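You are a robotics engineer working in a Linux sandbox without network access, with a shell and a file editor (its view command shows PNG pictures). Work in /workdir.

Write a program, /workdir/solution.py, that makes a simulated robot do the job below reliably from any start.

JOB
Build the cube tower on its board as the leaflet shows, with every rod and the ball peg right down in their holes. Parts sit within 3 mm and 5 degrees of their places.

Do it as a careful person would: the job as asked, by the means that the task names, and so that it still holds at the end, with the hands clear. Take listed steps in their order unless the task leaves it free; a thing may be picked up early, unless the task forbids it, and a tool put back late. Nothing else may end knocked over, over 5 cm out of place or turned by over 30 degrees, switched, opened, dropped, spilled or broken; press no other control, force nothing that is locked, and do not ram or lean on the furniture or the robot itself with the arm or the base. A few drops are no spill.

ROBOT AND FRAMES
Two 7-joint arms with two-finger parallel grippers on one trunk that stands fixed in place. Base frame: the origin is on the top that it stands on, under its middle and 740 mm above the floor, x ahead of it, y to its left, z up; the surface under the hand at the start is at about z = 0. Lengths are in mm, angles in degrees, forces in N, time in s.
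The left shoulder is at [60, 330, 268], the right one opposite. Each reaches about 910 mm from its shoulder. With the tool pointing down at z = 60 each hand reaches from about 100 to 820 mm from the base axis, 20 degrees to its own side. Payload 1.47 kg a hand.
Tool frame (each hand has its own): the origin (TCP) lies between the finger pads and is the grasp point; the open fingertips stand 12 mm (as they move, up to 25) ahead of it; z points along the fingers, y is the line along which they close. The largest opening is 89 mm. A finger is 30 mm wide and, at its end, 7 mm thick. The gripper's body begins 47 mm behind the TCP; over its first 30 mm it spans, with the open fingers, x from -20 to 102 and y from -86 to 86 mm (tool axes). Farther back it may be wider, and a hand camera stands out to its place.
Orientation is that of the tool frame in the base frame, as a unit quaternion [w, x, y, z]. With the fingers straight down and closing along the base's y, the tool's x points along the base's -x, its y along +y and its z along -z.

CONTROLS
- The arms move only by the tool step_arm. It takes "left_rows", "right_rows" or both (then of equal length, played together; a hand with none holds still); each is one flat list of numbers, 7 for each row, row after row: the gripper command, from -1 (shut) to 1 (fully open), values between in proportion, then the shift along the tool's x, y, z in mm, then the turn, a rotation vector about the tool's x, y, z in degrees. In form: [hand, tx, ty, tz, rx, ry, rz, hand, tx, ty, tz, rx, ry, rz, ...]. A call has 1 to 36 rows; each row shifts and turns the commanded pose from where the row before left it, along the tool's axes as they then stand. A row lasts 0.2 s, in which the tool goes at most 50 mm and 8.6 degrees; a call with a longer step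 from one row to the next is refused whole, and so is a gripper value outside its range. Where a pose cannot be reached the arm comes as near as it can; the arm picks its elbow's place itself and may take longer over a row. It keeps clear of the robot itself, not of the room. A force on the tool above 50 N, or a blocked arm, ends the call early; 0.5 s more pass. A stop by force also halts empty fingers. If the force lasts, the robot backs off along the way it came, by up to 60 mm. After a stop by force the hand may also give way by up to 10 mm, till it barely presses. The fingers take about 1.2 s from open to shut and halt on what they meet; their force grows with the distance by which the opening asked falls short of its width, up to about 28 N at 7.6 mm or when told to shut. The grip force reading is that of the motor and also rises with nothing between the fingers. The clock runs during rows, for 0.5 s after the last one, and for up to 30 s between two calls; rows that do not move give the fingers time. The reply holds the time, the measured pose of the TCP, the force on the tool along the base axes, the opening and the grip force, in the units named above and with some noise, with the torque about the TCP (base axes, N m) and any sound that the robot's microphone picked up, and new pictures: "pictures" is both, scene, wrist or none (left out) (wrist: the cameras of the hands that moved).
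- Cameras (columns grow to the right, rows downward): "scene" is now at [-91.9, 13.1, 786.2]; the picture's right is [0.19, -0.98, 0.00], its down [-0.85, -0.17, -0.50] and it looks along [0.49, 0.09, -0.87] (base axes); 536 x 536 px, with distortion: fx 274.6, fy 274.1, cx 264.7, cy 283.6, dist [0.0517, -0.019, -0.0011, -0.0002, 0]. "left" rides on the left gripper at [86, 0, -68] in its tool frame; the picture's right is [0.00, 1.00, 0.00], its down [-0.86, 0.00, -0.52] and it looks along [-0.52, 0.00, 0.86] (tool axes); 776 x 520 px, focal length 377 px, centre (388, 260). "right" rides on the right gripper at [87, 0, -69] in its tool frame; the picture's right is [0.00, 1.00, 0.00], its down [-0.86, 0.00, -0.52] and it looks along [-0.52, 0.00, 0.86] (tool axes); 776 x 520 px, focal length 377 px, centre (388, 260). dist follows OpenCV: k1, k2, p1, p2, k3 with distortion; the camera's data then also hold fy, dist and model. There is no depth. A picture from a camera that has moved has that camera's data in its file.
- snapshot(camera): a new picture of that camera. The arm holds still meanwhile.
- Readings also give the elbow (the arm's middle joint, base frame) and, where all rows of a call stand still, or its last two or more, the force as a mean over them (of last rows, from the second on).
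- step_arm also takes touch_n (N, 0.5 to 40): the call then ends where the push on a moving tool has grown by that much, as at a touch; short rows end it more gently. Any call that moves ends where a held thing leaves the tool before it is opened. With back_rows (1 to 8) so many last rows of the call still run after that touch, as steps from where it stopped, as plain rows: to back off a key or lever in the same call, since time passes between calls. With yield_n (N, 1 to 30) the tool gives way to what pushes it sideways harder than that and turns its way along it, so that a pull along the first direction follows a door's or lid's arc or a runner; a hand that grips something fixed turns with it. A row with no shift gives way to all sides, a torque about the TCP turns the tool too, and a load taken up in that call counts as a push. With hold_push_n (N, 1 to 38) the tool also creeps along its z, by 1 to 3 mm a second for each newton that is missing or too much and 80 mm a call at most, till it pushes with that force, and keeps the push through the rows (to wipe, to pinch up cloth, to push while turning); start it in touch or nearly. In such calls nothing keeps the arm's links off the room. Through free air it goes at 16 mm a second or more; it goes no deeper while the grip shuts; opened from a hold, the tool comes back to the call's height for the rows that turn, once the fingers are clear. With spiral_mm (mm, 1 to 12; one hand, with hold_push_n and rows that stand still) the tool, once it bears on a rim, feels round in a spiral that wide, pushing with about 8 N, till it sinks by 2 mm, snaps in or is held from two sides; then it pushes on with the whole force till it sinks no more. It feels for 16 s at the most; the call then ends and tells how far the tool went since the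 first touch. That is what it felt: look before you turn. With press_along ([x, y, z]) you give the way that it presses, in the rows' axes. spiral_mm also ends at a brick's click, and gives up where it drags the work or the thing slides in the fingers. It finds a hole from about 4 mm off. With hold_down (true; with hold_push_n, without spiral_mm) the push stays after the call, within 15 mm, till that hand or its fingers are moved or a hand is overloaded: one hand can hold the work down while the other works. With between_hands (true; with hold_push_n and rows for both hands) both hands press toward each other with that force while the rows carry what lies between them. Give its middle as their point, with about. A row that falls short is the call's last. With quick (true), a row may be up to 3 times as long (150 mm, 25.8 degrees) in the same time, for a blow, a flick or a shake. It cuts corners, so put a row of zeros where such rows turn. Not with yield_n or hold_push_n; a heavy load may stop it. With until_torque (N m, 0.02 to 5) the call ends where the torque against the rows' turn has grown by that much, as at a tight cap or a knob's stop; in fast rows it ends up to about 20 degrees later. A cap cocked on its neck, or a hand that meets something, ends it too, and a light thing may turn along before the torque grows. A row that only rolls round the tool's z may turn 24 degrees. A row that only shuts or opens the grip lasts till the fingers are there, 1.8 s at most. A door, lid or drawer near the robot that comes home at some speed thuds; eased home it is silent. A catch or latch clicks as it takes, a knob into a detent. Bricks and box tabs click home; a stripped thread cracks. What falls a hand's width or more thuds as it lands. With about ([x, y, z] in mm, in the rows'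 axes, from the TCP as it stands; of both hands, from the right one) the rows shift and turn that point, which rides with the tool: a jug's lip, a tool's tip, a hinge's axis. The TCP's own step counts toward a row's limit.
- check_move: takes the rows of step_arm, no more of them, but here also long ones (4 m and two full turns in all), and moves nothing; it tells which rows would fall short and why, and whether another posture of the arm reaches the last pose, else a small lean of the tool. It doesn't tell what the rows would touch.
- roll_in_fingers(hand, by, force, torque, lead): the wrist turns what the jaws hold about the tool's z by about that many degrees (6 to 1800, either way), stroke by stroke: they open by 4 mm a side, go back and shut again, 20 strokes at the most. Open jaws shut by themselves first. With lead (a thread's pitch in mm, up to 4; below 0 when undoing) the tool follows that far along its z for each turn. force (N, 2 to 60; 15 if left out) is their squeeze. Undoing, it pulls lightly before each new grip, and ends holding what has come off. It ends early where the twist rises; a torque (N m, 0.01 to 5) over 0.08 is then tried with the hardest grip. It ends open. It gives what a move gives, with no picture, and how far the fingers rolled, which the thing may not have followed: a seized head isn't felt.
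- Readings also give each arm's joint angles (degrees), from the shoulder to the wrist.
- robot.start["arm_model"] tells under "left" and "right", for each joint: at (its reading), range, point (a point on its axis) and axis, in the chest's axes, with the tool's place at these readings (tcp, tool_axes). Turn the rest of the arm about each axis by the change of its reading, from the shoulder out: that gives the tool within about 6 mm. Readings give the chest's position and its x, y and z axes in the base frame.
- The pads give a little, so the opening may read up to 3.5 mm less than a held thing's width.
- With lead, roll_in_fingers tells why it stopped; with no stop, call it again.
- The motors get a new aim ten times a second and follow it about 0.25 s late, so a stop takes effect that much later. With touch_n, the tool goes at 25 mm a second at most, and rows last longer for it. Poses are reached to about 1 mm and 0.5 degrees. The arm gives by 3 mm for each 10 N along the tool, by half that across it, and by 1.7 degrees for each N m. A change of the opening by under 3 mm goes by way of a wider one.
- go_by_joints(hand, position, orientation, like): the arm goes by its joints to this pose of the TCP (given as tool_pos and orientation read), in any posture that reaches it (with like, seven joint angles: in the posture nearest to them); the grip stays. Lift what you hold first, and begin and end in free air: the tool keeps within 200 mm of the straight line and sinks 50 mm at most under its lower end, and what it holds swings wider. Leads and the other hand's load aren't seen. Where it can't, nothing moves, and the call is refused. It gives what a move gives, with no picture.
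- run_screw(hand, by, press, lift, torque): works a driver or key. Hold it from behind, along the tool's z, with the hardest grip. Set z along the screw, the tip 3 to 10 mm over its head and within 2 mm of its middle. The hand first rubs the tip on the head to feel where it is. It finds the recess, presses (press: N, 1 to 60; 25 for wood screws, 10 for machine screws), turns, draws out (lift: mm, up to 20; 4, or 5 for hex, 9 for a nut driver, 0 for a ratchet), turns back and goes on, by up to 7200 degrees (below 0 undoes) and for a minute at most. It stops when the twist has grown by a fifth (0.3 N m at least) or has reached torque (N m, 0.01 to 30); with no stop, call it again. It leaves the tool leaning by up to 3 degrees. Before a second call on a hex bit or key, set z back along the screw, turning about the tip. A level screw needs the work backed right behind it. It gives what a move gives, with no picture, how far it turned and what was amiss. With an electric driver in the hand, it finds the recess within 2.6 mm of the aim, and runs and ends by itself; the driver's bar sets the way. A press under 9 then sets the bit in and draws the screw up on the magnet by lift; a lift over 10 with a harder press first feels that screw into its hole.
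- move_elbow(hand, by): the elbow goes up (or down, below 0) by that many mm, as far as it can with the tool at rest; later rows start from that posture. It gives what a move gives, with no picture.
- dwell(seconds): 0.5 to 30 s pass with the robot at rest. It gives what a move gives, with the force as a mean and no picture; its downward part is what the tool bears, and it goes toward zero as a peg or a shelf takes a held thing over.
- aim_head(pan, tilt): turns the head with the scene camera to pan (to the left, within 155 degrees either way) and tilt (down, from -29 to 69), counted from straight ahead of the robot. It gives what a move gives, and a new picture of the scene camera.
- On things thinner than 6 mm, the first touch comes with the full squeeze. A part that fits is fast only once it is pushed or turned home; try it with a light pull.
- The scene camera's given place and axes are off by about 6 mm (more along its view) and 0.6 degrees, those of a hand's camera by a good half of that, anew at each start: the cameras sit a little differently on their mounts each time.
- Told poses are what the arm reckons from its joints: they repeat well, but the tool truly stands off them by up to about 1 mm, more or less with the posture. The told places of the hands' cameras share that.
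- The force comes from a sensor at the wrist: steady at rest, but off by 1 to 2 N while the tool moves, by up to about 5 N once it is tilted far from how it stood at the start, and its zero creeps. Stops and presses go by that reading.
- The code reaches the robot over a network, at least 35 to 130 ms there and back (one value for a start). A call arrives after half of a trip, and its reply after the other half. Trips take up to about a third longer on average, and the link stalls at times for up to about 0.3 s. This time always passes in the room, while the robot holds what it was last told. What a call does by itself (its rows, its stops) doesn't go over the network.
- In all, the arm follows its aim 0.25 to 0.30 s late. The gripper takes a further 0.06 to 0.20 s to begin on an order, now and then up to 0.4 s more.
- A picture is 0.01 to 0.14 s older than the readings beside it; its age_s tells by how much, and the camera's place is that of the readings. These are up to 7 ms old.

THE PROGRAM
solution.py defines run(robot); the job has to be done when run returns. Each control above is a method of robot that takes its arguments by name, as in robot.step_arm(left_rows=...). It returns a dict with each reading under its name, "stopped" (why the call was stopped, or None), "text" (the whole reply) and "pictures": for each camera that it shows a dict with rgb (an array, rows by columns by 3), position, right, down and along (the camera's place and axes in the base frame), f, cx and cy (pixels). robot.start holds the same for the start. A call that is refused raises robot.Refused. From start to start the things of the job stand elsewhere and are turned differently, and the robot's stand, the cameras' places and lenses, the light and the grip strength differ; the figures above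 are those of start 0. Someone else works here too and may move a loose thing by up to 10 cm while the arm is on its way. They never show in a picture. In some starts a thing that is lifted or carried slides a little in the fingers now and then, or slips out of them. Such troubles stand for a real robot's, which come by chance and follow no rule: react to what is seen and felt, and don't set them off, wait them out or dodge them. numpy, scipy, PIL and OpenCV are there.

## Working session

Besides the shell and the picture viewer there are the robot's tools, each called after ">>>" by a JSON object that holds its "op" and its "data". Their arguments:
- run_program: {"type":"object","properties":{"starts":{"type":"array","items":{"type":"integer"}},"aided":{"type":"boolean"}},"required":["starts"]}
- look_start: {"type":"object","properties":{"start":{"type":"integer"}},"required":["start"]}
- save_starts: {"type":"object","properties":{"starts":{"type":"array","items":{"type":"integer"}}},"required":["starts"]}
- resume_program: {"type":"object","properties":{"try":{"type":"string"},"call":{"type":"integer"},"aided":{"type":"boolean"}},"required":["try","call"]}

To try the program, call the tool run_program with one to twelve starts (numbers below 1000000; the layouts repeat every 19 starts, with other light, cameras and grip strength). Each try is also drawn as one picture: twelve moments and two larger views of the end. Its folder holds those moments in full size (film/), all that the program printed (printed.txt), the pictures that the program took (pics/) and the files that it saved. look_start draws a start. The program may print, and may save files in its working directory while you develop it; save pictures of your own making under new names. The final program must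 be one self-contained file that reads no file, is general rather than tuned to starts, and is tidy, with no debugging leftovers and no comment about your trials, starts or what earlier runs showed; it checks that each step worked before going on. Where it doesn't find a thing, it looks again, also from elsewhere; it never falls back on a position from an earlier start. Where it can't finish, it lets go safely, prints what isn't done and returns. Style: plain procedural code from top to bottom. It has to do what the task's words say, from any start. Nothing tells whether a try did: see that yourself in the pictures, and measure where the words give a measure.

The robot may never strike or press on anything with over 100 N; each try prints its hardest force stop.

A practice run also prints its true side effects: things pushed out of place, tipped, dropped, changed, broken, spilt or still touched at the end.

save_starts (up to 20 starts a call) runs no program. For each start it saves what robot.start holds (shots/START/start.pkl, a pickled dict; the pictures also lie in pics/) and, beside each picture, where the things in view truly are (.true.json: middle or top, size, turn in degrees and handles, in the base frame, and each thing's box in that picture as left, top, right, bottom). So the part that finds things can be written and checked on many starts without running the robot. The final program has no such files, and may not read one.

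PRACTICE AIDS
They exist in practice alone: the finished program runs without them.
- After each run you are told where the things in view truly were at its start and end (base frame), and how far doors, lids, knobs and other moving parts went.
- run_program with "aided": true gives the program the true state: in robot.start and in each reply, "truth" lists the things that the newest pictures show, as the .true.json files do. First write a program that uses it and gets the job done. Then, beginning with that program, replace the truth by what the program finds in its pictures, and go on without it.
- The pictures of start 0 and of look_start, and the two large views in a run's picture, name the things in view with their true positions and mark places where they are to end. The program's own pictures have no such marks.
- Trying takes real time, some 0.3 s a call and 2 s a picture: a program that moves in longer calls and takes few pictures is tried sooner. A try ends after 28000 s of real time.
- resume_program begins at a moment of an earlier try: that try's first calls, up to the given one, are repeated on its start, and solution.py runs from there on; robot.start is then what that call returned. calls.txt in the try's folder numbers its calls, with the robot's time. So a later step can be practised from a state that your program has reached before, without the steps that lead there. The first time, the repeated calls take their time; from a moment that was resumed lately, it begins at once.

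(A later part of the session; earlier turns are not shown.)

```bash
cd /workdir; cat src/10_base.py src/20_room.py src/30_arm.py src/40_move.py
```

```text
"""Builds the cube tower of the leaflet on its board, with two arms and their hand cameras.

Lengths are in mm, angles in degrees, forces in N. A pose is a 4 x 4 matrix in the base frame.
"""
from itertools import product
from types import SimpleNamespace

import cv2
import numpy as np
from scipy.optimize import least_squares
from scipy.spatial.transform import Rotation

# ---------------------------------------------------------------- the kit and the leaflet

HANDS = ("left", "right")
SIDE = {"left": 1, "right": -1}
UP = np.array([0.0, 0.0, 1.0])
CORNERS = np.array(list(product((-1, 1), repeat=3)))
CONTRAST = np.array([[0.33, 0.33, 0.33], [1.5, -1.5, 0], [0, 1.5, -1.5]]).T  # light and two hues

BOARD_HALF = np.array([90.0, 90.0, 10.0])
BOARD_HOLES = np.array([(x, y, 10.0) for x in (-50, 0, 50) for y in (-50, 0, 50)])
RACK_HALF = np.array([66.0, 40.0, 10.0])
RACK_HOLES = np.array([(x, y, 10.0) for x in (-44, 0, 44) for y in (-22, 22)])
CUBES = {"cube": [0.0], "brown": [-50.0, 50.0], "red": [-50.0, 0.0, 50.0]}  # along a part's x
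CUBE_HALF, ROD_HALF, ROD_RADIUS, BALL_RADIUS, PEG_REACH = 14.0, 24.0, 5.0, 12.0, 30.0
HOLE_DEPTH, RACK_DEPTH, HOLE_RADIUS, CHAMFER = 11.0, 12.0, 5.2, 1.2
LEAFLET_WIDTH, LEAFLET_HEIGHT, LEAFLET_SLOPE = 420.0, 300.0, 60.0
LEAFLET_COLUMNS, LEAFLET_ROWS = np.linspace(-202, 202, 5), np.linspace(6, 270, 4)  # its grid

# The leaflet's steps: the part, its places (x, y) on the board, the height of its middle (of
# the peg: its ball's) above the table, and the direction of a link.
STEPS = [
    ("rod", [(50, 50), (50, -50), (-50, 50), (-50, -50)], 33.0, 0),
    ("brown", [(50, 0), (-50, 0)], 60.0, 90),
    ("rod", [(50, 50), (50, -50), (-50, 50), (-50, -50)], 87.0, 0),
    ("red", [(0, 50), (0, -50)], 114.0, 0),
    ("rod", [(0, 50), (0, -50)], 141.0, 0),
    ("red", [(0, 0)], 168.0, 90),
    ("rod", [(0, 0)], 195.0, 0),
    ("cube", [(0, 0)], 222.0, 0),
    ("peg", [(0, 0)], 255.0, 0),
]
HOVER = 58.0  # how high over a grasp the hand stops to look
KIT = {"rack": 2, "red": 3, "brown": 2, "cube": 1, "peg": 1, "rod": 11}
WIDTH = {"rod": 10.0, "brown": 10.0, "red": 28.0, "cube": 28.0, "peg": 24.0}  # where it is gripped
NAMES = {"rod": "rod", "brown": "brown link", "red": "red link", "cube": "cube", "peg": "ball peg"}


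class Trouble(Exception):
    """A step that did not work and may be tried again."""


# ---------------------------------------------------------------- geometry

def pose(position=(0, 0, 0), turn=(0, 0, 0)):
    """The pose at this position, turned by this rotation vector."""
    T = np.eye(4)
    T[:3, :3] = Rotation.from_rotvec(np.array(turn, float), degrees=True).as_matrix()
    T[:3, 3] = position
    return T


def inverse(T):
    return np.linalg.inv(T)


def apply(T, points):
    return np.asarray(points, float) @ T[:3, :3].T + T[:3, 3]


def shifted(T, by):
    return pose(by) @ T


def turn_between(A, B):
    """The rotation vector, in the base axes, that turns pose A to pose B."""
    turn = B[..., :3, :3] @ np.swapaxes(A[..., :3, :3], -1, -2)
    return Rotation.from_matrix(turn).as_rotvec(degrees=True)


def between(A, B, share):
    """The pose this share of the straight way from A to B."""
    T = pose(turn=turn_between(A, B) * share) @ A
    T[:3, 3] = A[:3, 3] + (B[:3, 3] - A[:3, 3]) * share
    return T


def distance(A, B):
    return np.linalg.norm(A[:3, 3] - B[:3, 3])


def heading(vector):
    return np.degrees(np.arctan2(vector[1], vector[0]))


def unit(vectors):
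    return vectors / np.maximum(np.linalg.norm(vectors, axis=-1, keepdims=True), 1e-9)


def angle_between(a, b):
    return np.degrees(np.arccos(np.clip(unit(a) @ unit(b), -1, 1)))


def pointing_down(position, yaw, lean=0.0):
    """A tool pose with the camera's side toward yaw; a lean above 0 lowers the camera."""
    return pose(position, (0, 0, yaw)) @ pose(turn=(180, 0, 0)) @ pose(turn=(0, -lean, 0))


def tilt(tool):
    """How far a tool is from pointing down."""
    return angle_between(tool[:3, 2], -UP)


def facing(tool):
    """The yaw of a tool, once it is swung the shortest way to point down."""
    swung = pose(turn=unit(np.cross(tool[:3, 2], -UP)) * tilt(tool)) @ tool
    return heading(swung[:3, 0])


def drawn_back(tool, by):
    """The tool drawn off a part: as nearly upward as the gap between its fingers allows."""
    return shifted(tool, by * unit(UP - tool[2, 1] * tool[:3, 1] - 0.1 * abs(tool[2, 1]) * tool[:3, 2]))


def ring(count):
    angles = np.linspace(0, 2 * np.pi, count, endpoint=False)
    return np.stack([np.cos(angles), np.sin(angles), 0 * angles], 1)


# ---------------------------------------------------------------- shapes, for keeping clear

SHEET = pose((0, 0, 3), (LEAFLET_SLOPE, 0, 0))  # from the middle of the leaflet's front edge


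def thing(kind, T, rack=None, **more):
    """A thing at pose T; a rod may stand in a rack, and a part may have fallen and rest askew."""
    return SimpleNamespace(kind=kind, T=T, rack=rack, fallen=False, askew=False, **more)


def block(T, half, rounding=0.0, margin=2.0):
    """An obstacle: a box grown by rounding, which the robot stays off by margin."""
    return T, np.array(half, float), rounding, margin


def blocks_of(item):
    kind, T = item.kind, item.T
    if kind in CUBES:
        bar = block(T, (CUBES[kind][-1], 0, 0), ROD_RADIUS)
        return [block(T @ pose((x, 0, 0)), [CUBE_HALF] * 3) for x in CUBES[kind]] + [bar]
    if kind == "rod":
        return [block(T, (1.5, 1.5, ROD_HALF - 3.5), 3.5)]
    if kind == "peg":
        return [block(T, (0, 0, 0), BALL_RADIUS), block(T @ pose((0, 0, -15)), (0, 0, 10), 5)]
    if kind == "leaflet":
        sheet = T @ SHEET @ pose((0, LEAFLET_HEIGHT / 2, -10))
        return [block(sheet, (LEAFLET_WIDTH / 2, LEAFLET_HEIGHT / 2, 10), margin=6),
                block(T @ pose((0, 135, 0)), (LEAFLET_WIDTH / 2, 65, 100), margin=6),
                block(T @ pose((0, 690, 0)), (2000, 500, 2000), margin=0)]
    return [block(T, BOARD_HALF if kind == "board" else RACK_HALF, margin=0.5)]


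def holes_of(item):
    """Where the upper holes of the board, a rack, a link or the cube are."""
    if item.kind in CUBES:
        return apply(item.T, [(x, 0, np.sign(item.T[2, 2]) * CUBE_HALF) for x in CUBES[item.kind]])
    return apply(item.T, BOARD_HOLES if item.kind == "board" else RACK_HOLES)


def balls_of(kind):
    """Spheres (x, y, z, radius) that hold a part, in its own frame."""
    if kind in CUBES:
        corners = [(x + a, b, c, 10) for x in CUBES[kind] for a, b, c in product((-7, 7), repeat=3)]
        bar = [(x, 0, 0, 7) for x in np.arange(CUBES[kind][0], CUBES[kind][-1], 12.5)]
        return np.array(corners + bar, float)
    if kind == "rod":
        return np.array([(0, 0, z, 6) for z in np.linspace(-20, 20, 6)], float)
    return np.array([(0, 0, 0, 12), (0, 0, -17, 6), (0, 0, -26, 6)], float)


def fingertip(opening):
    """How far the fingertips stand ahead of the TCP."""
    return np.sqrt(55.0 ** 2 - (opening / 2 - 8.0) ** 2) - 30.0


def finger_balls(opening):
    """Spheres that hold the two fingers, in the tool frame."""
    tip, balls = fingertip(opening), []
    for back, out, radius, xs in ((3.5, 3.7, 3.5, (-11.5, -4, 4, 11.5)), (11, 4, 4, (-11, 0, 11)),
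                                  (20, 4.5, 4.5, (-11, 0, 11)), (31, 6.5, 6.5, (-9, 0, 9)),
                                  (43, 8, 8, (-8, 8)), (55, 14, 13, (-6, 6)),
                                  (65, 27, 16, (-5, 5))):
        balls += [(x, s * (opening / 2 + out), tip - back, radius) for x in xs for s in (1, -1)]
    return np.array(balls)


def hand_balls(opening, load=None):
    """Spheres that hold the gripper, its camera and what it carries, in the tool frame."""
    body = [(0, y, -72, 27) for y in (-35, 0, 35)] + [(0, y, -108, 38) for y in (-18, 18)]
    camera = [(x, y, z, 17) for x, z in ((88, -62), (70, -68), (80, -90)) for y in (-11, 11)]
    balls = [finger_balls(opening), body, camera, [(52, 0, -112, 22), (0, 0, -150, 46)]]
    if load is not None:
        own = balls_of(load.kind)
        balls.append(np.c_[apply(load.T, own[:, :3]), own[:, 3]])
    return np.vstack(balls)


# Spheres that hold an arm at zero angles: link, x, y (outward) and z from the shoulder, radius.
ARM_BALLS = np.array([
    (1, 0, 0, -210, 52), (1, 0, 0, -140, 50), (1, 0, 0, -70, 50), (1, 0, 0, 0, 54),
    (2, 0, -70, 0, 50), (2, 0, -72, 65, 48), (2, 0, -70, 125, 48), (2, 0, 0, 170, 52),
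    (3, 15, 0, 230, 50), (3, 52, 0, 293, 54),
    (4, 52, 72, 293, 50), (4, 10, 72, 335, 50), (4, -25, 65, 380, 48), (4, -25, 0, 410, 52),
    (5, -25, 0, 480, 48), (5, -25, 40, 560, 42), (5, -25, 60, 635, 42),
    (6, -25, 0, 635, 45), (6, -101, 0, 635, 50), (6, -101, 0, 690, 47)], float)


def gaps(centres, radii, blocks):
    """For each set of spheres (N, K, 3), the least gap beyond the margin to each block."""
    least = np.empty((len(centres), len(blocks)))
    for k, (T, half, rounding, margin) in enumerate(blocks):
        out = np.abs((centres - T[:3, 3]) @ T[:3, :3]) - half
        apart = np.linalg.norm(np.maximum(out, 0), axis=-1) + np.minimum(out.max(-1), 0)
        least[:, k] = (apart - radii).min(1) - rounding - margin
    return least


def obstacles(job, hand, without=None, other_arm=True, tight=False):
    """The wall, the table, the robot's mast and other arm, and all known things."""
    blocks = [block(pose((0, job.wall + 500, 0)), (3000, 500, 3000), margin=10),
              block(pose((0, 0, -500)), (3000, 3000, 500), margin=0.3),
              block(pose(), (0, 0, 60), 58, margin=6), block(pose(), (0, 0, 900), 40, margin=6),
              block(pose((35, 0, 230)), (35, 25, 30), margin=6)]
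    blocks += [block(pose(arm.shoulder * (1, 1, 0)), (45, 45, 0), 20, margin=4) for arm in job.arm.values()]
    other = HANDS[1 - HANDS.index(hand)]
    centres, radii, links = robot_balls(job.arm[other], joints(job, other)[None], 89.0)
    blocks += [block(pose(centre), (0, 0, 0), radius, margin=28)
               for centre, radius, link in zip(centres[0], radii, links)
               if radius > 15 and (other_arm or link == 1)]
    for item in job.things + job.built:
        if item is not without:
            blocks += [(*one[:3], 0.0) if tight else one for one in blocks_of(item)]
    return blocks + job.unseen


def hand_gaps(poses, opening, blocks, load=None):
    """For each tool pose, the least gap between the hand and each block."""
    balls = hand_balls(opening, load)
    centres = balls[:, :3] @ np.swapaxes(poses[:, :3, :3], 1, 2) + poses[:, None, :3, 3]
    return gaps(centres, balls[:, 3], blocks)


# ---------------------------------------------------------------- the arm's joints

def new_arm(start, hand):
    """An arm's joint axes, tool pose and spheres at zero angles, and its running state."""
    model = start["arm_model"][hand]
    chest = np.array(start["chest position"], float)
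    tool = pose(chest + model["tcp"])
    tool[:3, :3] = Rotation.from_matrix(np.transpose(model["tool_axes"])).as_matrix()
    arm = SimpleNamespace(axes=unit(np.array(model["axis"], float)), tool=tool,
                          points=chest + model["point"], limits=np.array(model["range"], float))
    links = link_poses(arm, -np.array([model["at"]], float))[0]
    arm.axes = np.array([links[k, :3, :3] @ arm.axes[k] for k in range(7)])
    arm.points = np.array([apply(links[k], arm.points[k]) for k in range(7)])
    arm.tool = links[7] @ tool
    arm.shoulder = arm.points[0]
    arm.balls = arm.shoulder + ARM_BALLS[:, 1:4] * (1, SIDE[hand], 1)
    arm.aim = read_pose(start, hand)
    arm.opening, arm.load, arm.avoided = 89.0, None, []
    arm.mount = inverse(arm.aim) @ told_camera(start["pictures"][hand])
    arm.camera_fix = np.eye(4)
    return arm


def link_poses(arm, q):
    """How each of the eight links is displaced at these joint angles (N, 7)."""
    links = np.tile(np.eye(4), (len(q), 8, 1, 1))
    for k in range(7):
        step = np.tile(np.eye(4), (len(q), 1, 1))
        step[:, :3, :3] = Rotation.from_rotvec(q[:, k, None] * arm.axes[k], degrees=True).as_matrix()
        step[:, :3, 3] = arm.points[k] - step[:, :3, :3] @ arm.points[k]
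        links[:, k + 1] = links[:, k] @ step
    return links


def forward(arm, q):
    """Tool poses and Jacobians (per radian; a radian of turn counts as 150 mm)."""
    links = link_poses(arm, q)
    tools = links[:, 7] @ arm.tool
    axes = np.einsum("nkij,kj->nki", links[:, :7, :3, :3], arm.axes)
    points = np.einsum("nkij,kj->nki", links[:, :7, :3, :3], arm.points) + links[:, :7, :3, 3]
    sweep = np.cross(axes, tools[:, None, :3, 3] - points)
    return tools, np.swapaxes(np.concatenate([sweep, 150 * axes], 2), 1, 2)


def follow(arm, q, goal, free=1.0):
    """Where the joints go, by least motion, as the tool moves to goal; and whether it arrives."""
    q = np.array(q, float)
    for _ in range(60):
        tools, J = forward(arm, q)
        miss = np.c_[goal[:3, 3] - tools[:, :3, 3], 150 * np.radians(turn_between(tools, goal))]
        arrived = np.linalg.norm(miss, axis=1) < 0.1
        if arrived.all():
            break
        J = J * free
        Jt = np.swapaxes(J, 1, 2)
        step = np.degrees(Jt @ np.linalg.solve(J @ Jt + 4 * np.eye(6), miss[..., None]))[..., 0]
        q += step * np.minimum(1, 10 / (np.abs(step).max(1, keepdims=True) + 1e-9))
    return q, arrived


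def postures(arm, goal):
    """Joint angles that reach goal: elbow up, and swung by steps to either side."""
    wrist = apply(goal, (0, 0, -245))
    bearing = heading(wrist - arm.shoulder)
    q = np.array([[bearing * arm.axes[0, 2], -10, 0, 130, 0, 60, 0]])
    upright = forward(arm, q)[0][0]
    q[0, 6] = turn_between(upright, pointing_down((0, 0, 0), facing(goal)))[2]
    q[0, 6] *= -arm.axes[6, 2]
    q, arrived = follow(arm, q, goal, free=np.array([1, 1, 0.05, 1, 1, 1, 1]))
    if not arrived[0]:
        return np.empty((0, 7))
    found = [q]
    q = np.repeat(q, 2, 0)
    way = np.linalg.svd(forward(arm, q)[1])[2][0, -1] * np.array([[1], [-1]])
    for _ in range(6):
        q, arrived = follow(arm, q + 24 * way, goal)
        found.append(q[arrived])
        slack = np.linalg.svd(forward(arm, q)[1])[2][:, -1]
        way = slack * np.sign((slack * way).sum(1, keepdims=True))
    found = np.vstack(found)
    found[:, ::2] = (found[:, ::2] + 180) % 360 - 180
    return found


def robot_balls(arm, q, opening, load=None):
    """Centres (N, K, 3), radii and link numbers of the spheres of an arm and its hand."""
    hand = hand_balls(opening, load)
    points = np.vstack([arm.balls, apply(arm.tool, hand[:, :3])])
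    number = np.r_[ARM_BALLS[:, 0], np.full(len(hand), 7)].astype(int)
    links = link_poses(arm, q)[:, number]
    centres = np.einsum("nkij,kj->nki", links[..., :3, :3], points) + links[..., :3, 3]
    return centres, np.r_[ARM_BALLS[:, 4], hand[:, 3]], number


def arm_gaps(arm, q, opening, blocks):
    """For each posture, the least gap of the arm's links to the room, and of the hand to them."""
    centres, radii, number = robot_balls(arm, q, opening)
    moving, inner, outer = (number > 1) & (number < 7), number < 3, number > 4
    room = gaps(centres[:, moving], radii[moving], blocks).min(1)
    apart = np.linalg.norm(centres[:, inner, None] - centres[:, None, outer], axis=-1)
    return np.minimum(room, (apart - radii[inner, None] - radii[outer]).min((1, 2)) - 8)


def joint_room(arm, q):
    """How far each posture is from a joint's end, or from a straight wrist or elbow."""
    ends = np.minimum(q - arm.limits[:, 0], arm.limits[:, 1] - q).min(1)
    return np.minimum.reduce([ends - 2, np.abs(q[:, 5]) - 8, q[:, 3] - 35])


def line(start, goal, spacing=20.0):
    """Poses along the straight way from start to goal, both included."""
    length = max(distance(start, goal), 3 * np.linalg.norm(turn_between(start, goal)))
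    return [between(start, goal, s) for s in np.linspace(0, 1, int(length / spacing) + 2)]


def trace(arm, q, poses, opening, blocks):
    """Postures q carried along poses: where they end, and how much room they had on the way."""
    steps, arrived = [], np.ones(len(q), bool)
    for T in poses:
        q, there = follow(arm, q, T)
        steps.append(q)
        arrived &= there
    steps = np.vstack(steps)
    room = np.minimum(arm_gaps(arm, steps, opening, blocks), 2 * joint_room(arm, steps))
    return q, np.where(arrived, room.reshape(len(poses), -1).min(0), -1e3)


def best_posture(job, hand, poses, opening, blocks):
    """The roomiest joint angles at the first pose from which the arm can follow the others."""
    arm = job.arm[hand]
    q = postures(arm, poses[0])
    q = q[joint_room(arm, q) > 0]
    if not len(q):
        return None, np.inf
    room = trace(arm, q, poses, opening, blocks)[1]
    cost = np.maximum(0, 30 - room) + 0.05 * (np.abs(q[:, 2]) + np.abs(q[:, 4]))
    for avoided in arm.avoided:
        cost += 30 * (np.abs(q - avoided).max(1) < 25)
    cost[room <= 0] = np.inf
    k = cost.argmin()
    return (q[k], cost[k]) if np.isfinite(cost[k]) else (None, np.inf)


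def swing_room(arm, start, end, blocks):
    """The least gap on the way by the joints between two postures."""
    share = np.linspace(0, 1, int(np.abs(end - start).max() / 2.5) + 3)[:, None]
    q = start + (end - start) * share
    tools = forward(arm, q)[0]
    places = tools[:, :3, 3]
    bulge = np.linalg.norm(places - places[0] - share * (places[-1] - places[0]), axis=1).max()
    sag = min(places[0, 2], places[-1, 2]) - places[:, 2].min()
    hand = hand_gaps(tools, arm.opening, blocks, arm.load)
    spare = (hand - np.minimum(hand[[0, -1]].min(0) - 1, 12)).min()
    return min(spare, arm_gaps(arm, q, arm.opening, blocks).min(), 170 - bulge, 40 - sag)


def way_up(arm, start, posture, height, blocks):
    """A free straight way up to this height, slanting if need be: the pose and posture at its top."""
    rise = max(0, height - start[2, 3])
    near = hand_gaps(start[None], arm.opening, blocks, arm.load)[0]
    room_now = trace(arm, posture[None], [start], arm.opening, blocks)[1][0]
    for slant in np.vstack([0 * UP, 0.5 * ring(8)])[:9 if rise > 30 else 1]:
        poses = line(start, shifted(start, rise * (UP + slant)))
        room = hand_gaps(np.array(poses), arm.opening, blocks, arm.load)
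        if (room >= np.minimum(near - 1, 0)).all() and room[-1, 1:].min() >= 8:
            top, arm_room = trace(arm, posture[None], poses, arm.opening, blocks)
            if arm_room[0] >= min(0, room_now - 2):
                return SimpleNamespace(T=poses[-1], posture=top[0], room=min(0, arm_room[0]))
    return None


def plan_way(job, hand, goal, posture):
    """A way to goal: up as far as needed, across by the joints, and down; or None."""
    arm, blocks = job.arm[hand], obstacles(job, hand)
    random, tops, ends = np.random.default_rng(0), [], []
    for height in max(arm.aim[2, 3], goal[2, 3]) + np.array([-400, -60, 0, 25, 55, 90, 140, 200]):
        top = way_up(arm, arm.aim, joints(job, hand), height, blocks)
        end = way_up(arm, goal, posture, height, blocks)
        if top and end and swing_room(arm, top.posture, end.posture, blocks) >= top.room - 2:
            return top.T, [end.posture]
        tops += [top] * bool(top)
        ends += [end] * bool(end)
    for spread, _ in product((8, 16, 30) if tops and ends else (), range(80)):
        top, end = (found[-1 - random.integers(min(len(found), 4))] for found in (tops, ends))
        via = (top.posture + end.posture) / 2 + random.normal(0, spread, 7)
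        if joint_room(arm, via[None])[0] > 0 and swing_room(arm, top.posture, via, blocks) >= top.room - 2 \
                and swing_room(arm, via, end.posture, blocks) >= -2:
            return top.T, [via, end.posture]
    return None


# ---------------------------------------------------------------- moving

def read_pose(reading, hand):
    w, x, y, z = reading[hand + "_orientation"]
    return pose(reading[hand + "_tool_pos"], Rotation.from_quat([x, y, z, w]).as_rotvec(degrees=True))


def tool_pose(job, hand):
    return read_pose(job.reading, hand)


def joints(job, hand):
    return np.array(job.reading[hand + "_joint angles"], float)


def opening_now(job, hand):
    return job.reading[hand + "_opening"]


def force(job, hand):
    return np.array(job.reading[hand + "_force"], float)


def after_move(job, hand, start, goal):
    """Keeps track of the commanded pose. True if a touch ended the move; other stops raise."""
    arm, reached = job.arm[hand], tool_pose(job, hand)
    stop = job.reading["stopped"] or ""
    if arm.load is not None and opening_now(job, hand) < arm.load.width - 5:
        stop = "the %s slipped out of the fingers" % NAMES[arm.load.kind]
        arm.load, job.lost_at = None, reached[:3, 3]
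    if "as much as was asked" in stop:
        way = goal[:3, 3] - start[:3, 3]
        arm.aim = between(start, goal, (reached[:3, 3] - start[:3, 3]) @ way / (way @ way))
        return True
    if stop or any("out of reach" in key for key in job.reading):
        arm.aim = reached
        raise Trouble(stop or "the %s arm fell short" % hand)
    arm.aim = goal
    return False


def move_through(job, hand, poses, **options):
    """Moves through these poses, a row for each. True if a touch ended the move early."""
    arm = job.arm[hand]
    poses = [arm.aim] + poses + poses[-1:]
    for first in range(0, len(poses) - 1, 36):
        piece = poses[first:first + 37]
        rows = []
        for here, there in zip(piece, piece[1:]):
            step = inverse(here) @ there
            rows += [arm.opening / 44.5 - 1, *step[:3, 3], *turn_between(np.eye(4), step)]
        job.reading = job.robot.step_arm(**{hand + "_rows": [float(v) for v in rows]}, **options)
        if after_move(job, hand, piece[0], piece[-1]):
            return True
    return False


def glide(job, hand, goal, pace=25.0, **options):
    """Moves straight to goal, by pace mm a row. True if a touch ended the move early."""
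    start = job.arm[hand].aim
    rows = max(distance(start, goal) / pace, np.linalg.norm(turn_between(start, goal)) / 7, 1)
    shares = np.linspace(0, 1, int(np.ceil(rows)) + 1)[1:]
    return move_through(job, hand, [between(start, goal, share) for share in shares], **options)


def set_grip(job, hand, opening):
    arm = job.arm[hand]
    if opening != arm.opening:
        arm.opening = opening
        glide(job, hand, arm.aim)


def swing(job, hand, posture):
    """Goes by the joints to this posture."""
    arm = job.arm[hand]
    goal = forward(arm, posture[None])[0][0]
    x, y, z, w = Rotation.from_matrix(goal[:3, :3]).as_quat()
    try:
        job.reading = job.robot.go_by_joints(
            hand=hand, position=goal[:3, 3].tolist(), like=posture.tolist(),
            orientation=[float(v) for v in (w, x, y, z)])
    except job.robot.Refused as refusal:
        raise Trouble(str(refusal))
    after_move(job, hand, arm.aim, goal)


def travel(job, hand, goal, posture):
    """Takes the hand round all obstacles to goal, where it stands in this posture."""
    arm = job.arm[hand]
    way = plan_way(job, hand, goal, posture)
    if way is None:
        raise Trouble("no free way for the %s hand" % hand)
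    top, stops = way
    if distance(arm.aim, top) > 1:
        glide(job, hand, top)
    for stop in stops:
        swing(job, hand, stop)
    if distance(arm.aim, goal) > 0.5:
        glide(job, hand, goal)


def go_to_any(job, hand, goals):
    """Takes the hand to an early one of these poses where it has room. False if it gets to none."""
    arm, load, blocks = job.arm[hand], job.arm[hand].load, obstacles(job, hand)
    room = hand_gaps(np.array(goals), arm.opening, blocks, load).min(1)
    choices = []
    for rank in np.flatnonzero(room >= 10)[:12]:
        posture, cost = best_posture(job, hand, [goals[rank]], arm.opening, blocks)
        if posture is not None:
            choices.append((cost + 3 * rank, goals[rank], posture))
    for _, goal, posture in sorted(choices, key=lambda choice: choice[0])[:6]:
        try:
            travel(job, hand, goal, posture)
            return True
        except Trouble as trouble:
            print("Trying another way:", trouble)
            if arm.load is not load:
                raise
    return False


def park(job, hand):
    """Puts a hand high on its own side, out of the other's way."""
    side = SIDE[hand]
    y = side * 290 if job.board is None else min(job.board.T[1, 3] + side * 430, job.wall - 170)
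    goals = [pointing_down((x, y - side * inward, 340), yaw)
             for inward in (0, 50) for x in (350, 420) for yaw in (0, -side * 60)]
    if min(distance(job.arm[hand].aim, goal) for goal in goals) > 5:
        if not go_to_any(job, hand, goals):
            raise Trouble("the %s hand cannot get out of the way" % hand)


def take_turn(job, hand):
    """Clears the table for this hand."""
    if job.busy != hand:
        park(job, HANDS[1 - HANDS.index(hand)])
        job.busy = hand
```

```bash
cd /workdir; cat src/50_view.py src/52_edges.py src/55_match.py
```

```text
# ---------------------------------------------------------------- pictures

def told_camera(picture):
    T = pose(picture["position"])
    axes = np.transpose([picture["right"], picture["down"], picture["along"]])
    T[:3, :3] = Rotation.from_matrix(axes).as_matrix()
    return T


def table_colour(rgb):
    """The colour of the table, as the common tone of the light, nearly grey pixels."""
    logs = np.log(rgb[::4, ::4].reshape(-1, 3) + 6.0)
    grey = logs[(np.abs(logs[:, 0] - logs[:, 1]) < 0.25) & (logs[:, 1] - logs[:, 2] < 0.3)]
    grey = grey if len(grey) > 100 else logs
    return np.exp(np.median(grey[grey[:, 1] >= np.percentile(grey[:, 1], 40)], 0))


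def new_view(picture, fix=np.eye(4), tool=None, opening=None):
    """A picture with its camera, its colours relative to the table's, and the fingers' cover."""
    rgb = cv2.GaussianBlur(picture["rgb"].astype(np.float32), (0, 0), 0.6)
    view = SimpleNamespace(
        told=told_camera(picture), tool=tool,
        rgb=((rgb + 6) / table_colour(rgb)).astype(np.float32),
        focal=np.array([picture["f"], picture.get("fy", picture["f"])]),
        centre=np.array([picture["cx"], picture["cy"]]) - 0.5, lens=picture.get("dist"))
    view.T = view.told @ fix
    view.raw, view.opening = picture, opening  # dbg
    view.clear = np.ones(rgb.shape[:2], np.float32)
    if tool is not None:
        for fingers in finger_balls(opening).reshape(-1, 2, 4).transpose(1, 0, 2):
            levels = np.unique(fingers[:, 2])
            for low, high in zip(levels, levels[1:]):
                balls = fingers[(fingers[:, 2] >= low) & (fingers[:, 2] <= high)]
                corners = balls[:, None, :3] + balls[:, None, 3:] * CORNERS
                cover(view.clear, project(view, apply(tool, corners.reshape(-1, 3))), 0)
    return view


def cover(mask, pixels, value):
    """Paints the convex hull of these pixels."""
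    hull = cv2.convexHull(np.clip(pixels, -4000, 4000).astype(np.float32))
    cv2.fillConvexPoly(mask, np.int32(hull * 8), value, shift=3)


def project(view, points):
    local = (np.asarray(points, float) - view.T[:3, 3]) @ view.T[:3, :3]
    flat = local[..., :2] / np.maximum(local[..., 2:], 1.0)
    if view.lens is not None:
        k1, k2, p1, p2, k3 = view.lens
        x, y = flat[..., 0], flat[..., 1]
        r = np.minimum(x * x + y * y, 2.5)
        gain = 1 + r * (k1 + r * (k2 + r * k3))
        flat = np.stack([x * gain + 2 * p1 * x * y + p2 * (r + 2 * x * x),
                         y * gain + 2 * p2 * x * y + p1 * (r + 2 * y * y)], -1)
    return flat * view.focal + view.centre


def on_plane(view, pixels, height):
    """Where the rays through these pixels of a hand camera meet the plane at this height."""
    flat = (np.asarray(pixels, float) - view.centre) / view.focal
    rays = np.concatenate([flat, np.ones_like(flat[..., :1])], -1) @ view.T[:3, :3].T
    return view.T[:3, 3] + rays * (height - view.T[2, 3]) / np.minimum(rays[..., 2:], -0.05)


def sample(image, pixels, outside=0.0):
    """The image's values at these pixels (any shape by 2)."""
    flat = np.asarray(pixels, np.float32).reshape(-1, 2)
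    padded = np.zeros((len(flat) // 1024 + 1, 1024, 2), np.float32)
    padded.reshape(-1, 2)[:len(flat)] = np.clip(flat, -9999, 9999)
    values = cv2.remap(image, padded, None, cv2.INTER_LINEAR, borderValue=[outside] * 3)
    depth = image.shape[2:]
    return values.reshape(-1, *depth)[:len(flat)].reshape(pixels.shape[:-1] + depth)


def plane_grid(xs, ys, height):
    return np.stack(np.meshgrid(xs, ys, [height], indexing="ij"), -1)[:, :, 0]


def above(values, level, width):
    """A soft test: 0 well below level, 1 well above."""
    return np.clip((values - level) / width + 0.5, 0, 1)


def looks(view, name):
    """How much each pixel looks like wood, red, brown, yellow, a hole or a line: from 0 to 1."""
    if not hasattr(view, "looks"):
        logs = np.log(cv2.GaussianBlur(view.rgb, (0, 0), 0.7))
        warm, golden, light = logs[..., 0] - logs[..., 1], logs[..., 1] - logs[..., 2], logs[..., 1]
        red = above(warm - 0.5 * golden, 0.33, 0.1) * above(warm, 1.3 * golden, 0.1)
        brown = above(-light, 0.75, 0.2) * above(warm, 0.08, 0.06) * above(warm, golden - 0.05, 0.06)
        groove = cv2.morphologyEx(view.rgb.mean(2), cv2.MORPH_BLACKHAT, np.ones((5, 5)))
        view.looks = {
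            "wood": above(golden, 0.14, 0.08) * above(golden, warm, 0.1) * above(-golden, -0.75, 0.1),
            "yellow": above(golden, 0.75, 0.15) * above(light, -1.3, 0.2),
            "red": red, "brown": brown * (1 - red), "hole": above(-light, 1.0, 0.5),
            "line": above(cv2.dilate(groove, np.ones((3, 3))), 0.06, 0.08)}
    return view.looks["brown" if name == "cube" else name]


def hand_view(job, hand):
    """The newest picture of a hand's camera; takes one unless the last move brought it."""
    arm = job.arm[hand]
    reply = job.reading if hand in job.reading["pictures"] else job.robot.snapshot(camera=hand)
    return new_view(reply["pictures"][hand], arm.camera_fix, tool_pose(job, hand),
                    opening_now(job, hand))


def viewpoint(job, hand, point, reach, yaw, lean):
    """The tool pose that has point at this distance, in the free upper part of the picture."""
    T = pointing_down((0, 0, 0), yaw, lean)
    return shifted(T, np.asarray(point) - apply(T @ job.arm[hand].mount, (0, -0.2 * reach, reach)))


# ---------------------------------------------------------------- fitting shapes to edges

def tube_edges(start, end, radius, eye, spacing=3.0):
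    """The two outlines of a round bar, as points and directions."""
    start, end = np.array(start, float), np.array(end, float)
    points = np.linspace(start, end, max(2, int(np.linalg.norm(end - start) / spacing) + 1))
    along = np.tile(unit(end - start), (len(points), 1))
    out = radius * unit(np.cross(along, eye - points))
    return [(points + out, along), (points - out, along)]


def round_edge(middle, axis, radius, count=16):
    first = unit(np.cross(axis, (0.6, 0.7, 0.2)))
    out = ring(count)[:, :2] @ [first, np.cross(axis, first)]
    return [(middle + radius * out, np.cross(axis, out))]


def box_edges(middle, half, eye, rounding=1.0, spacing=4.0):
    """The edges of a box with rounded corners that face the eye."""
    edges, axes, half = [], np.eye(3), np.array(half, float)
    for k, a, b in product(range(3), (-1, 1), (-1, 1)):
        faces = a * axes[k - 1], b * axes[k - 2]
        corner = middle + (faces[0] + faces[1]) * (half - rounding)
        facing = [face @ (eye - corner) > rounding for face in faces]
        if any(facing):
            ends = corner + np.outer((-1, 1), axes[k]) * (half[k] - 3)
            sides = tube_edges(*ends, rounding, eye, spacing)
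            points, along = max(sides, key=lambda side: (side[0][0] - ends[0]) @ sum(faces))
            if all(facing):
                points = np.linspace(*ends, len(points)) + 0.7 * rounding * sum(faces)
            edges.append((points, along))
    return edges


def hole_edges(mouths, eye):
    """The rims of holes, whose mouths lie on faces toward +z or -z, where they face the eye."""
    edges = []
    for mouth in mouths:
        axis = UP * np.sign(mouth[2])
        if unit(eye - mouth) @ axis > 0.45:
            edges += round_edge(mouth - CHAMFER * axis, axis, HOLE_RADIUS)
    return edges


def outline(kind, eye):
    """The edges of a thing that face the eye, all in the thing's own frame."""
    if kind in CUBES:
        places = np.outer(CUBES[kind], (1, 0, 0))
        edges = hole_edges(copies(places, np.outer((-1, 1), UP * CUBE_HALF)), eye)
        for place in places:
            edges += box_edges(place, [CUBE_HALF] * 3, eye)
        for first, second in zip(places, places[1:]):
            edges += tube_edges(first + (17, 0, 0), second - (17, 0, 0), ROD_RADIUS, eye)
    elif kind == "rod":
        end = UP * np.sign(eye[2]) * ROD_HALF
        edges = tube_edges(UP * (2 - ROD_HALF), UP * (ROD_HALF - 2), ROD_RADIUS, eye, 4)
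        edges += round_edge(end, UP, ROD_RADIUS - CHAMFER / 2, 28)
        [(points, along)] = round_edge(-end * (1 - CHAMFER / ROD_HALF), UP, ROD_RADIUS - 0.3)
        facing = (points * (1, 1, 0)) @ (eye + end) > 0
        edges.append((points[facing], along[facing]))
    elif kind == "peg":
        share = BALL_RADIUS / np.linalg.norm(eye)
        edges = round_edge(eye * share ** 2, unit(eye), BALL_RADIUS * np.sqrt(1 - share ** 2), 36)
        for points, along in tube_edges(-13 * UP, UP * (2 - PEG_REACH), ROD_RADIUS, eye):
            beside = np.linalg.norm(np.cross(points, unit(eye - points)), axis=1) > BALL_RADIUS + 1
            edges.append((points[beside], along[beside]))
    elif kind == "board":
        edges = hole_edges(BOARD_HOLES, eye) + box_edges(np.zeros(3), BOARD_HALF, eye, spacing=12)
    else:
        edges = box_edges(np.zeros(3), RACK_HALF, eye)
    return [np.vstack(column) for column in zip(*edges)]


def hidden(points, eye, blocks, margin=0.8):
    """Which points lie behind one of these blocks."""
    behind = np.zeros(len(points), bool)
    for T, half, rounding, _ in blocks:
        start, way = (points - T[:3, 3]) @ T[:3, :3], (eye - points) @ T[:3, :3] + 1e-9
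        size = np.maximum(half + rounding + margin, 0)
        cuts = np.array([(-size - start) / way, (size - start) / way])
        behind |= np.maximum(cuts.min(0).max(1), 0) < np.minimum(cuts.max(0).min(1), 1)
    return behind


def seek_edges(view, item, reach, blocks=()):
    """For the visible outline of a thing, the strongest edge within reach (mm) across it."""
    eye = view.T[:3, 3]
    points, along = outline(item.kind, apply(inverse(item.T), eye))
    placed = apply(item.T, points)
    own = blocks_of(item) if item.kind in CUBES else []
    free = ~(hidden(placed, eye, own, -1.6) | hidden(placed, eye, blocks))
    pixels = project(view, placed)
    shown = free & (sample(view.clear, pixels) > 0.99)
    points, pixels = points[shown], pixels[shown]
    tangents = unit(project(view, apply(item.T, points + along[shown])) - pixels)
    normals = tangents[:, ::-1] * (1, -1)
    scale = view.focal[0] / max(distance(view.T, item.T), 60)
    width = max(reach * scale, 2.0)
    across = np.arange(-int(2 * width) - 3, int(2 * width) + 4) / 2
    grid = (pixels[:, None, None] + normals[:, None, None] * across[:, None, None]
            + tangents[:, None, None] * np.array([-1, 0, 1])[:, None])
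    colours = sample(view.rgb, grid, outside=np.nan).mean(2) @ CONTRAST
    steps = np.nan_to_num(np.linalg.norm(colours[:, 4:] - colours[:, :-4], axis=2))
    steps *= sample(view.clear, grid[:, 2:-2, 1]) > 0.5
    before, here, after = steps[:, :-2], steps[:, 1:-1], steps[:, 2:]
    worth = np.sqrt(here) * (here >= before) * (here > after) / (1 + (across[3:-3] / width) ** 2)
    best = np.arange(len(points)), worth.argmax(1)
    curve = np.minimum(before[best] - 2 * here[best] + after[best], -1e-6)
    offset = across[3:-3][best[1]] + np.clip((before[best] - after[best]) / curve / 4, -0.3, 0.3)
    found = (worth[best] > 0) & (here[best] > 0.035)
    return SimpleNamespace(
        view=view, points=points[found], normals=normals[found], scale=scale, shown=len(points),
        pixels=(pixels + normals * offset[:, None])[found], share=shown.sum() / max(free.sum(), 1))


def misses(edges, T):
    """How many pixels each found edge lies off the outline of the thing at T."""
    return ((project(edges.view, apply(T, edges.points)) - edges.pixels) * edges.normals).sum(1)


def forgiving(values, scale):
    """Residuals whose squares grow only slowly beyond scale."""
    return np.sign(values) * np.sqrt(np.log1p((values / scale) ** 2))


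def refine(item, views, spread, reach=5.0, blocks=(), axes=np.eye(4)):
    """A thing moved onto its edges; spread (3 shifts, 3 turns, along axes) is how far it may be off.

    The result also tells the share of its outline that is in view, and how much of that fits.
    """
    frame = shifted(axes, item.T[:3, 3] - axes[:3, 3])
    start, spread, change = inverse(frame) @ item.T, np.array(spread, float), np.zeros(6)

    def moved(values):
        return frame @ pose(*np.reshape(values * spread, (2, 3))) @ start

    item = thing(item.kind, item.T)
    for width in (reach, reach / 2, reach / 3, 1.0, 0.8):
        found = [seek_edges(view, item, width, blocks) for view in views]

        def residuals(values):
            return np.concatenate([values] + [forgiving(misses(edges, moved(values)),
                                                        max(0.6, width * edges.scale / 3))
                                              for edges in found])

        change = least_squares(residuals, change, method="lm", xtol=1e-3, ftol=1e-3).x
        item.T = moved(change)
    fitting = sum((np.abs(misses(edges, item.T)) < max(0.8, 0.45 * edges.scale)).sum() for edges in found)
    item.support = fitting / max(sum(edges.shown for edges in found), 12)
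    item.share = max(edges.share for edges in found)
    return item


# ---------------------------------------------------------------- finding patterns

def patch(half_x, half_y, height, hollow=None, spacing=2.0):
    """Points that fill a level rectangle; with hollow, only a border this wide."""
    points = plane_grid(*(np.linspace(-half, half, int(2 * half / spacing) + 1)
                          for half in (half_x, half_y)), height).reshape(-1, 3)
    if hollow is None:
        return points
    return points[(np.abs(points[:, :2]) >= (half_x - hollow, half_y - hollow)).any(1)]


def copies(points, places):
    return (np.asarray(places, float)[:, None] + points).reshape(-1, 3)


def match(views, area, step, yaws, layers):
    """Scores a pattern at each yaw and place in an area (x from, x to, y from, y to).

    A layer of the pattern is a look, points at one height, and the weight of their mean.
    """
    xs, ys = np.arange(area[0], area[1], step), np.arange(area[2], area[3], step)
    scores = np.zeros((len(yaws), len(xs), len(ys)), np.float32)
    for name, points, weight in layers:
        reach = int(np.linalg.norm(points[:, :2], axis=1).max() / step) + 1
        wider = [axis[0] + step * np.arange(-reach, len(axis) + reach) for axis in (xs, ys)]
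        grid, total, count = plane_grid(*wider, points[0, 2]), 0, 1e-3
        for view in views:
            pixels = project(view, grid)
            trust = sample(view.clear, pixels) * unit(view.T[:3, 3] - grid)[..., 2] ** 4
            total, count = total + trust * sample(looks(view, name), pixels), count + trust
        flat = np.float32(total / count)
        for score, yaw in zip(scores, yaws):
            cells = np.round(apply(pose(turn=(0, 0, yaw)), points)[:, :2] / step).astype(int)
            kernel = np.zeros((2 * reach + 1, 2 * reach + 1), np.float32)
            np.add.at(kernel, tuple(cells.T + reach), weight / len(points))
            score += cv2.filter2D(flat, -1, kernel)[reach:-reach, reach:-reach]
    return SimpleNamespace(scores=scores, xs=xs, ys=ys, yaws=yaws)


def around(point, reach):
    return point[0] - reach, point[0] + reach, point[1] - reach, point[1] + reach


def peaks(found, least, apart=20.0, most=12):
    """The best places of a match, as (score, pose on the table), best first."""
    best, yaw = found.scores.max(0), found.scores.argmax(0)
    results = []
    while best.max() > least and len(results) < most:
        i, j = np.unravel_index(best.argmax(), best.shape)
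        place = pose((found.xs[i], found.ys[j], 0), (0, 0, found.yaws[yaw[i, j]]))
        results.append((float(best[i, j]), place))
        best[np.hypot(found.xs[:, None] - found.xs[i], found.ys - found.ys[j]) < apart] = -np.inf
    return results


def find_board(view):
    layers = [("wood", patch(85, 85, 20), 1), ("wood", patch(118, 118, 20, hollow=22), -1)]
    for _, T in peaks(match([view], (150, 650, -400, 400), 4, np.arange(-45, 45, 5), layers), 0.6):
        return thing("board", shifted(T, UP * BOARD_HALF[2]))
    return None


def calibrate(board, views):
    """From pictures of the board's holes: the board, and how the camera sits on its mount."""
    holes = BOARD_HOLES + (0, 0, 9)
    layers = [("hole", copies(3 * ring(8), holes), 1), ("hole", copies(9 * ring(12), holes), -1)]
    yaws = heading(board.T[:3, 0]) + np.arange(-8, 8.1, 1)
    sightings = []
    for view in views:
        view.T = view.told
        for _, T in peaks(match([view], around(board.T[:2, 3], 40), 1, yaws, layers), 0.4, most=1):
            seen = refine(thing("board", shifted(T, UP * 10)), [view], [3, 3, 3, 1, 1, 1], 3)
            if seen.support > 0.6:
                sightings.append(seek_edges(view, seen, 1.0))
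                start = shifted(T, UP * 10)
    if len(sightings) < 3:
        return None, None

    def parts(values):
        return pose(3.5 * values[:3], 0.4 * values[3:6]), start @ pose((*values[6:8], 0), (0, 0, values[8]))

    def residuals(values, scale):
        fix, T = parts(values)
        for edges in sightings:
            edges.view.T = edges.view.told @ fix
        return np.concatenate([values[:6] * 4] + [forgiving(misses(edges, T), scale) for edges in sightings])

    values = np.zeros(9)
    for scale in (6.0, 1.0):
        values = least_squares(residuals, values, args=(scale,), method="lm").x
    residuals(values, 1.0)
    fix, T = parts(values)
    calibrate.debug = [np.std(misses(e, T)).round(2) for e in sightings]  # dbg
    return thing("board", T), fix


def find_leaflet(views, board):
    """The leaflet, by the thin lines of its grid."""
    layers = [("line", patch(202, 0, 0) + apply(SHEET, (0, row, 0)), 0.125) for row in LEAFLET_ROWS]
    for row in np.linspace(20, 256, 8):
        layers.append(("line", apply(SHEET, [(u, row, 0) for u in LEAFLET_COLUMNS]), 0.0625))
    x, y = board.T[:2, 3]
    found = peaks(match(views, (x + 120, x + 400, y - 300, y + 300), 2.5,
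                        np.arange(-105, -74.9, 1), layers), 0.3, 30, 2)
    find_leaflet.debug = [(round(s, 2), T[:2, 3].round(), round(heading(T[:3, 0]))) for s, T in found]  # dbg
    return thing("leaflet", found[0][1]) if found else None


def find_wall(views):
    """The y of the dark line where the table meets the wall on the left, or None."""
    ys, found = np.arange(380, 900, 3.0), []
    for view in views:
        pixels = project(view, plane_grid(np.arange(100, 740, 6.0), ys, 0))
        light = np.log(sample(view.rgb, pixels, outside=1.0).mean(2))
        shown = sample(view.clear, pixels) > 0.99
        groove = np.minimum(light[:, :-16], light[:, 16:]) - light[:, 8:-8]
        groove = (np.clip(groove, 0, 0.3) * (shown[:, :-16] & shown[:, 16:])).mean(0)
        found.append((groove.max(), ys[8 + groove.argmax()]))
    find_wall.debug = found  # dbg
    strength, y = max(found, default=(0, None))
    return y if strength > 0.09 else None
```

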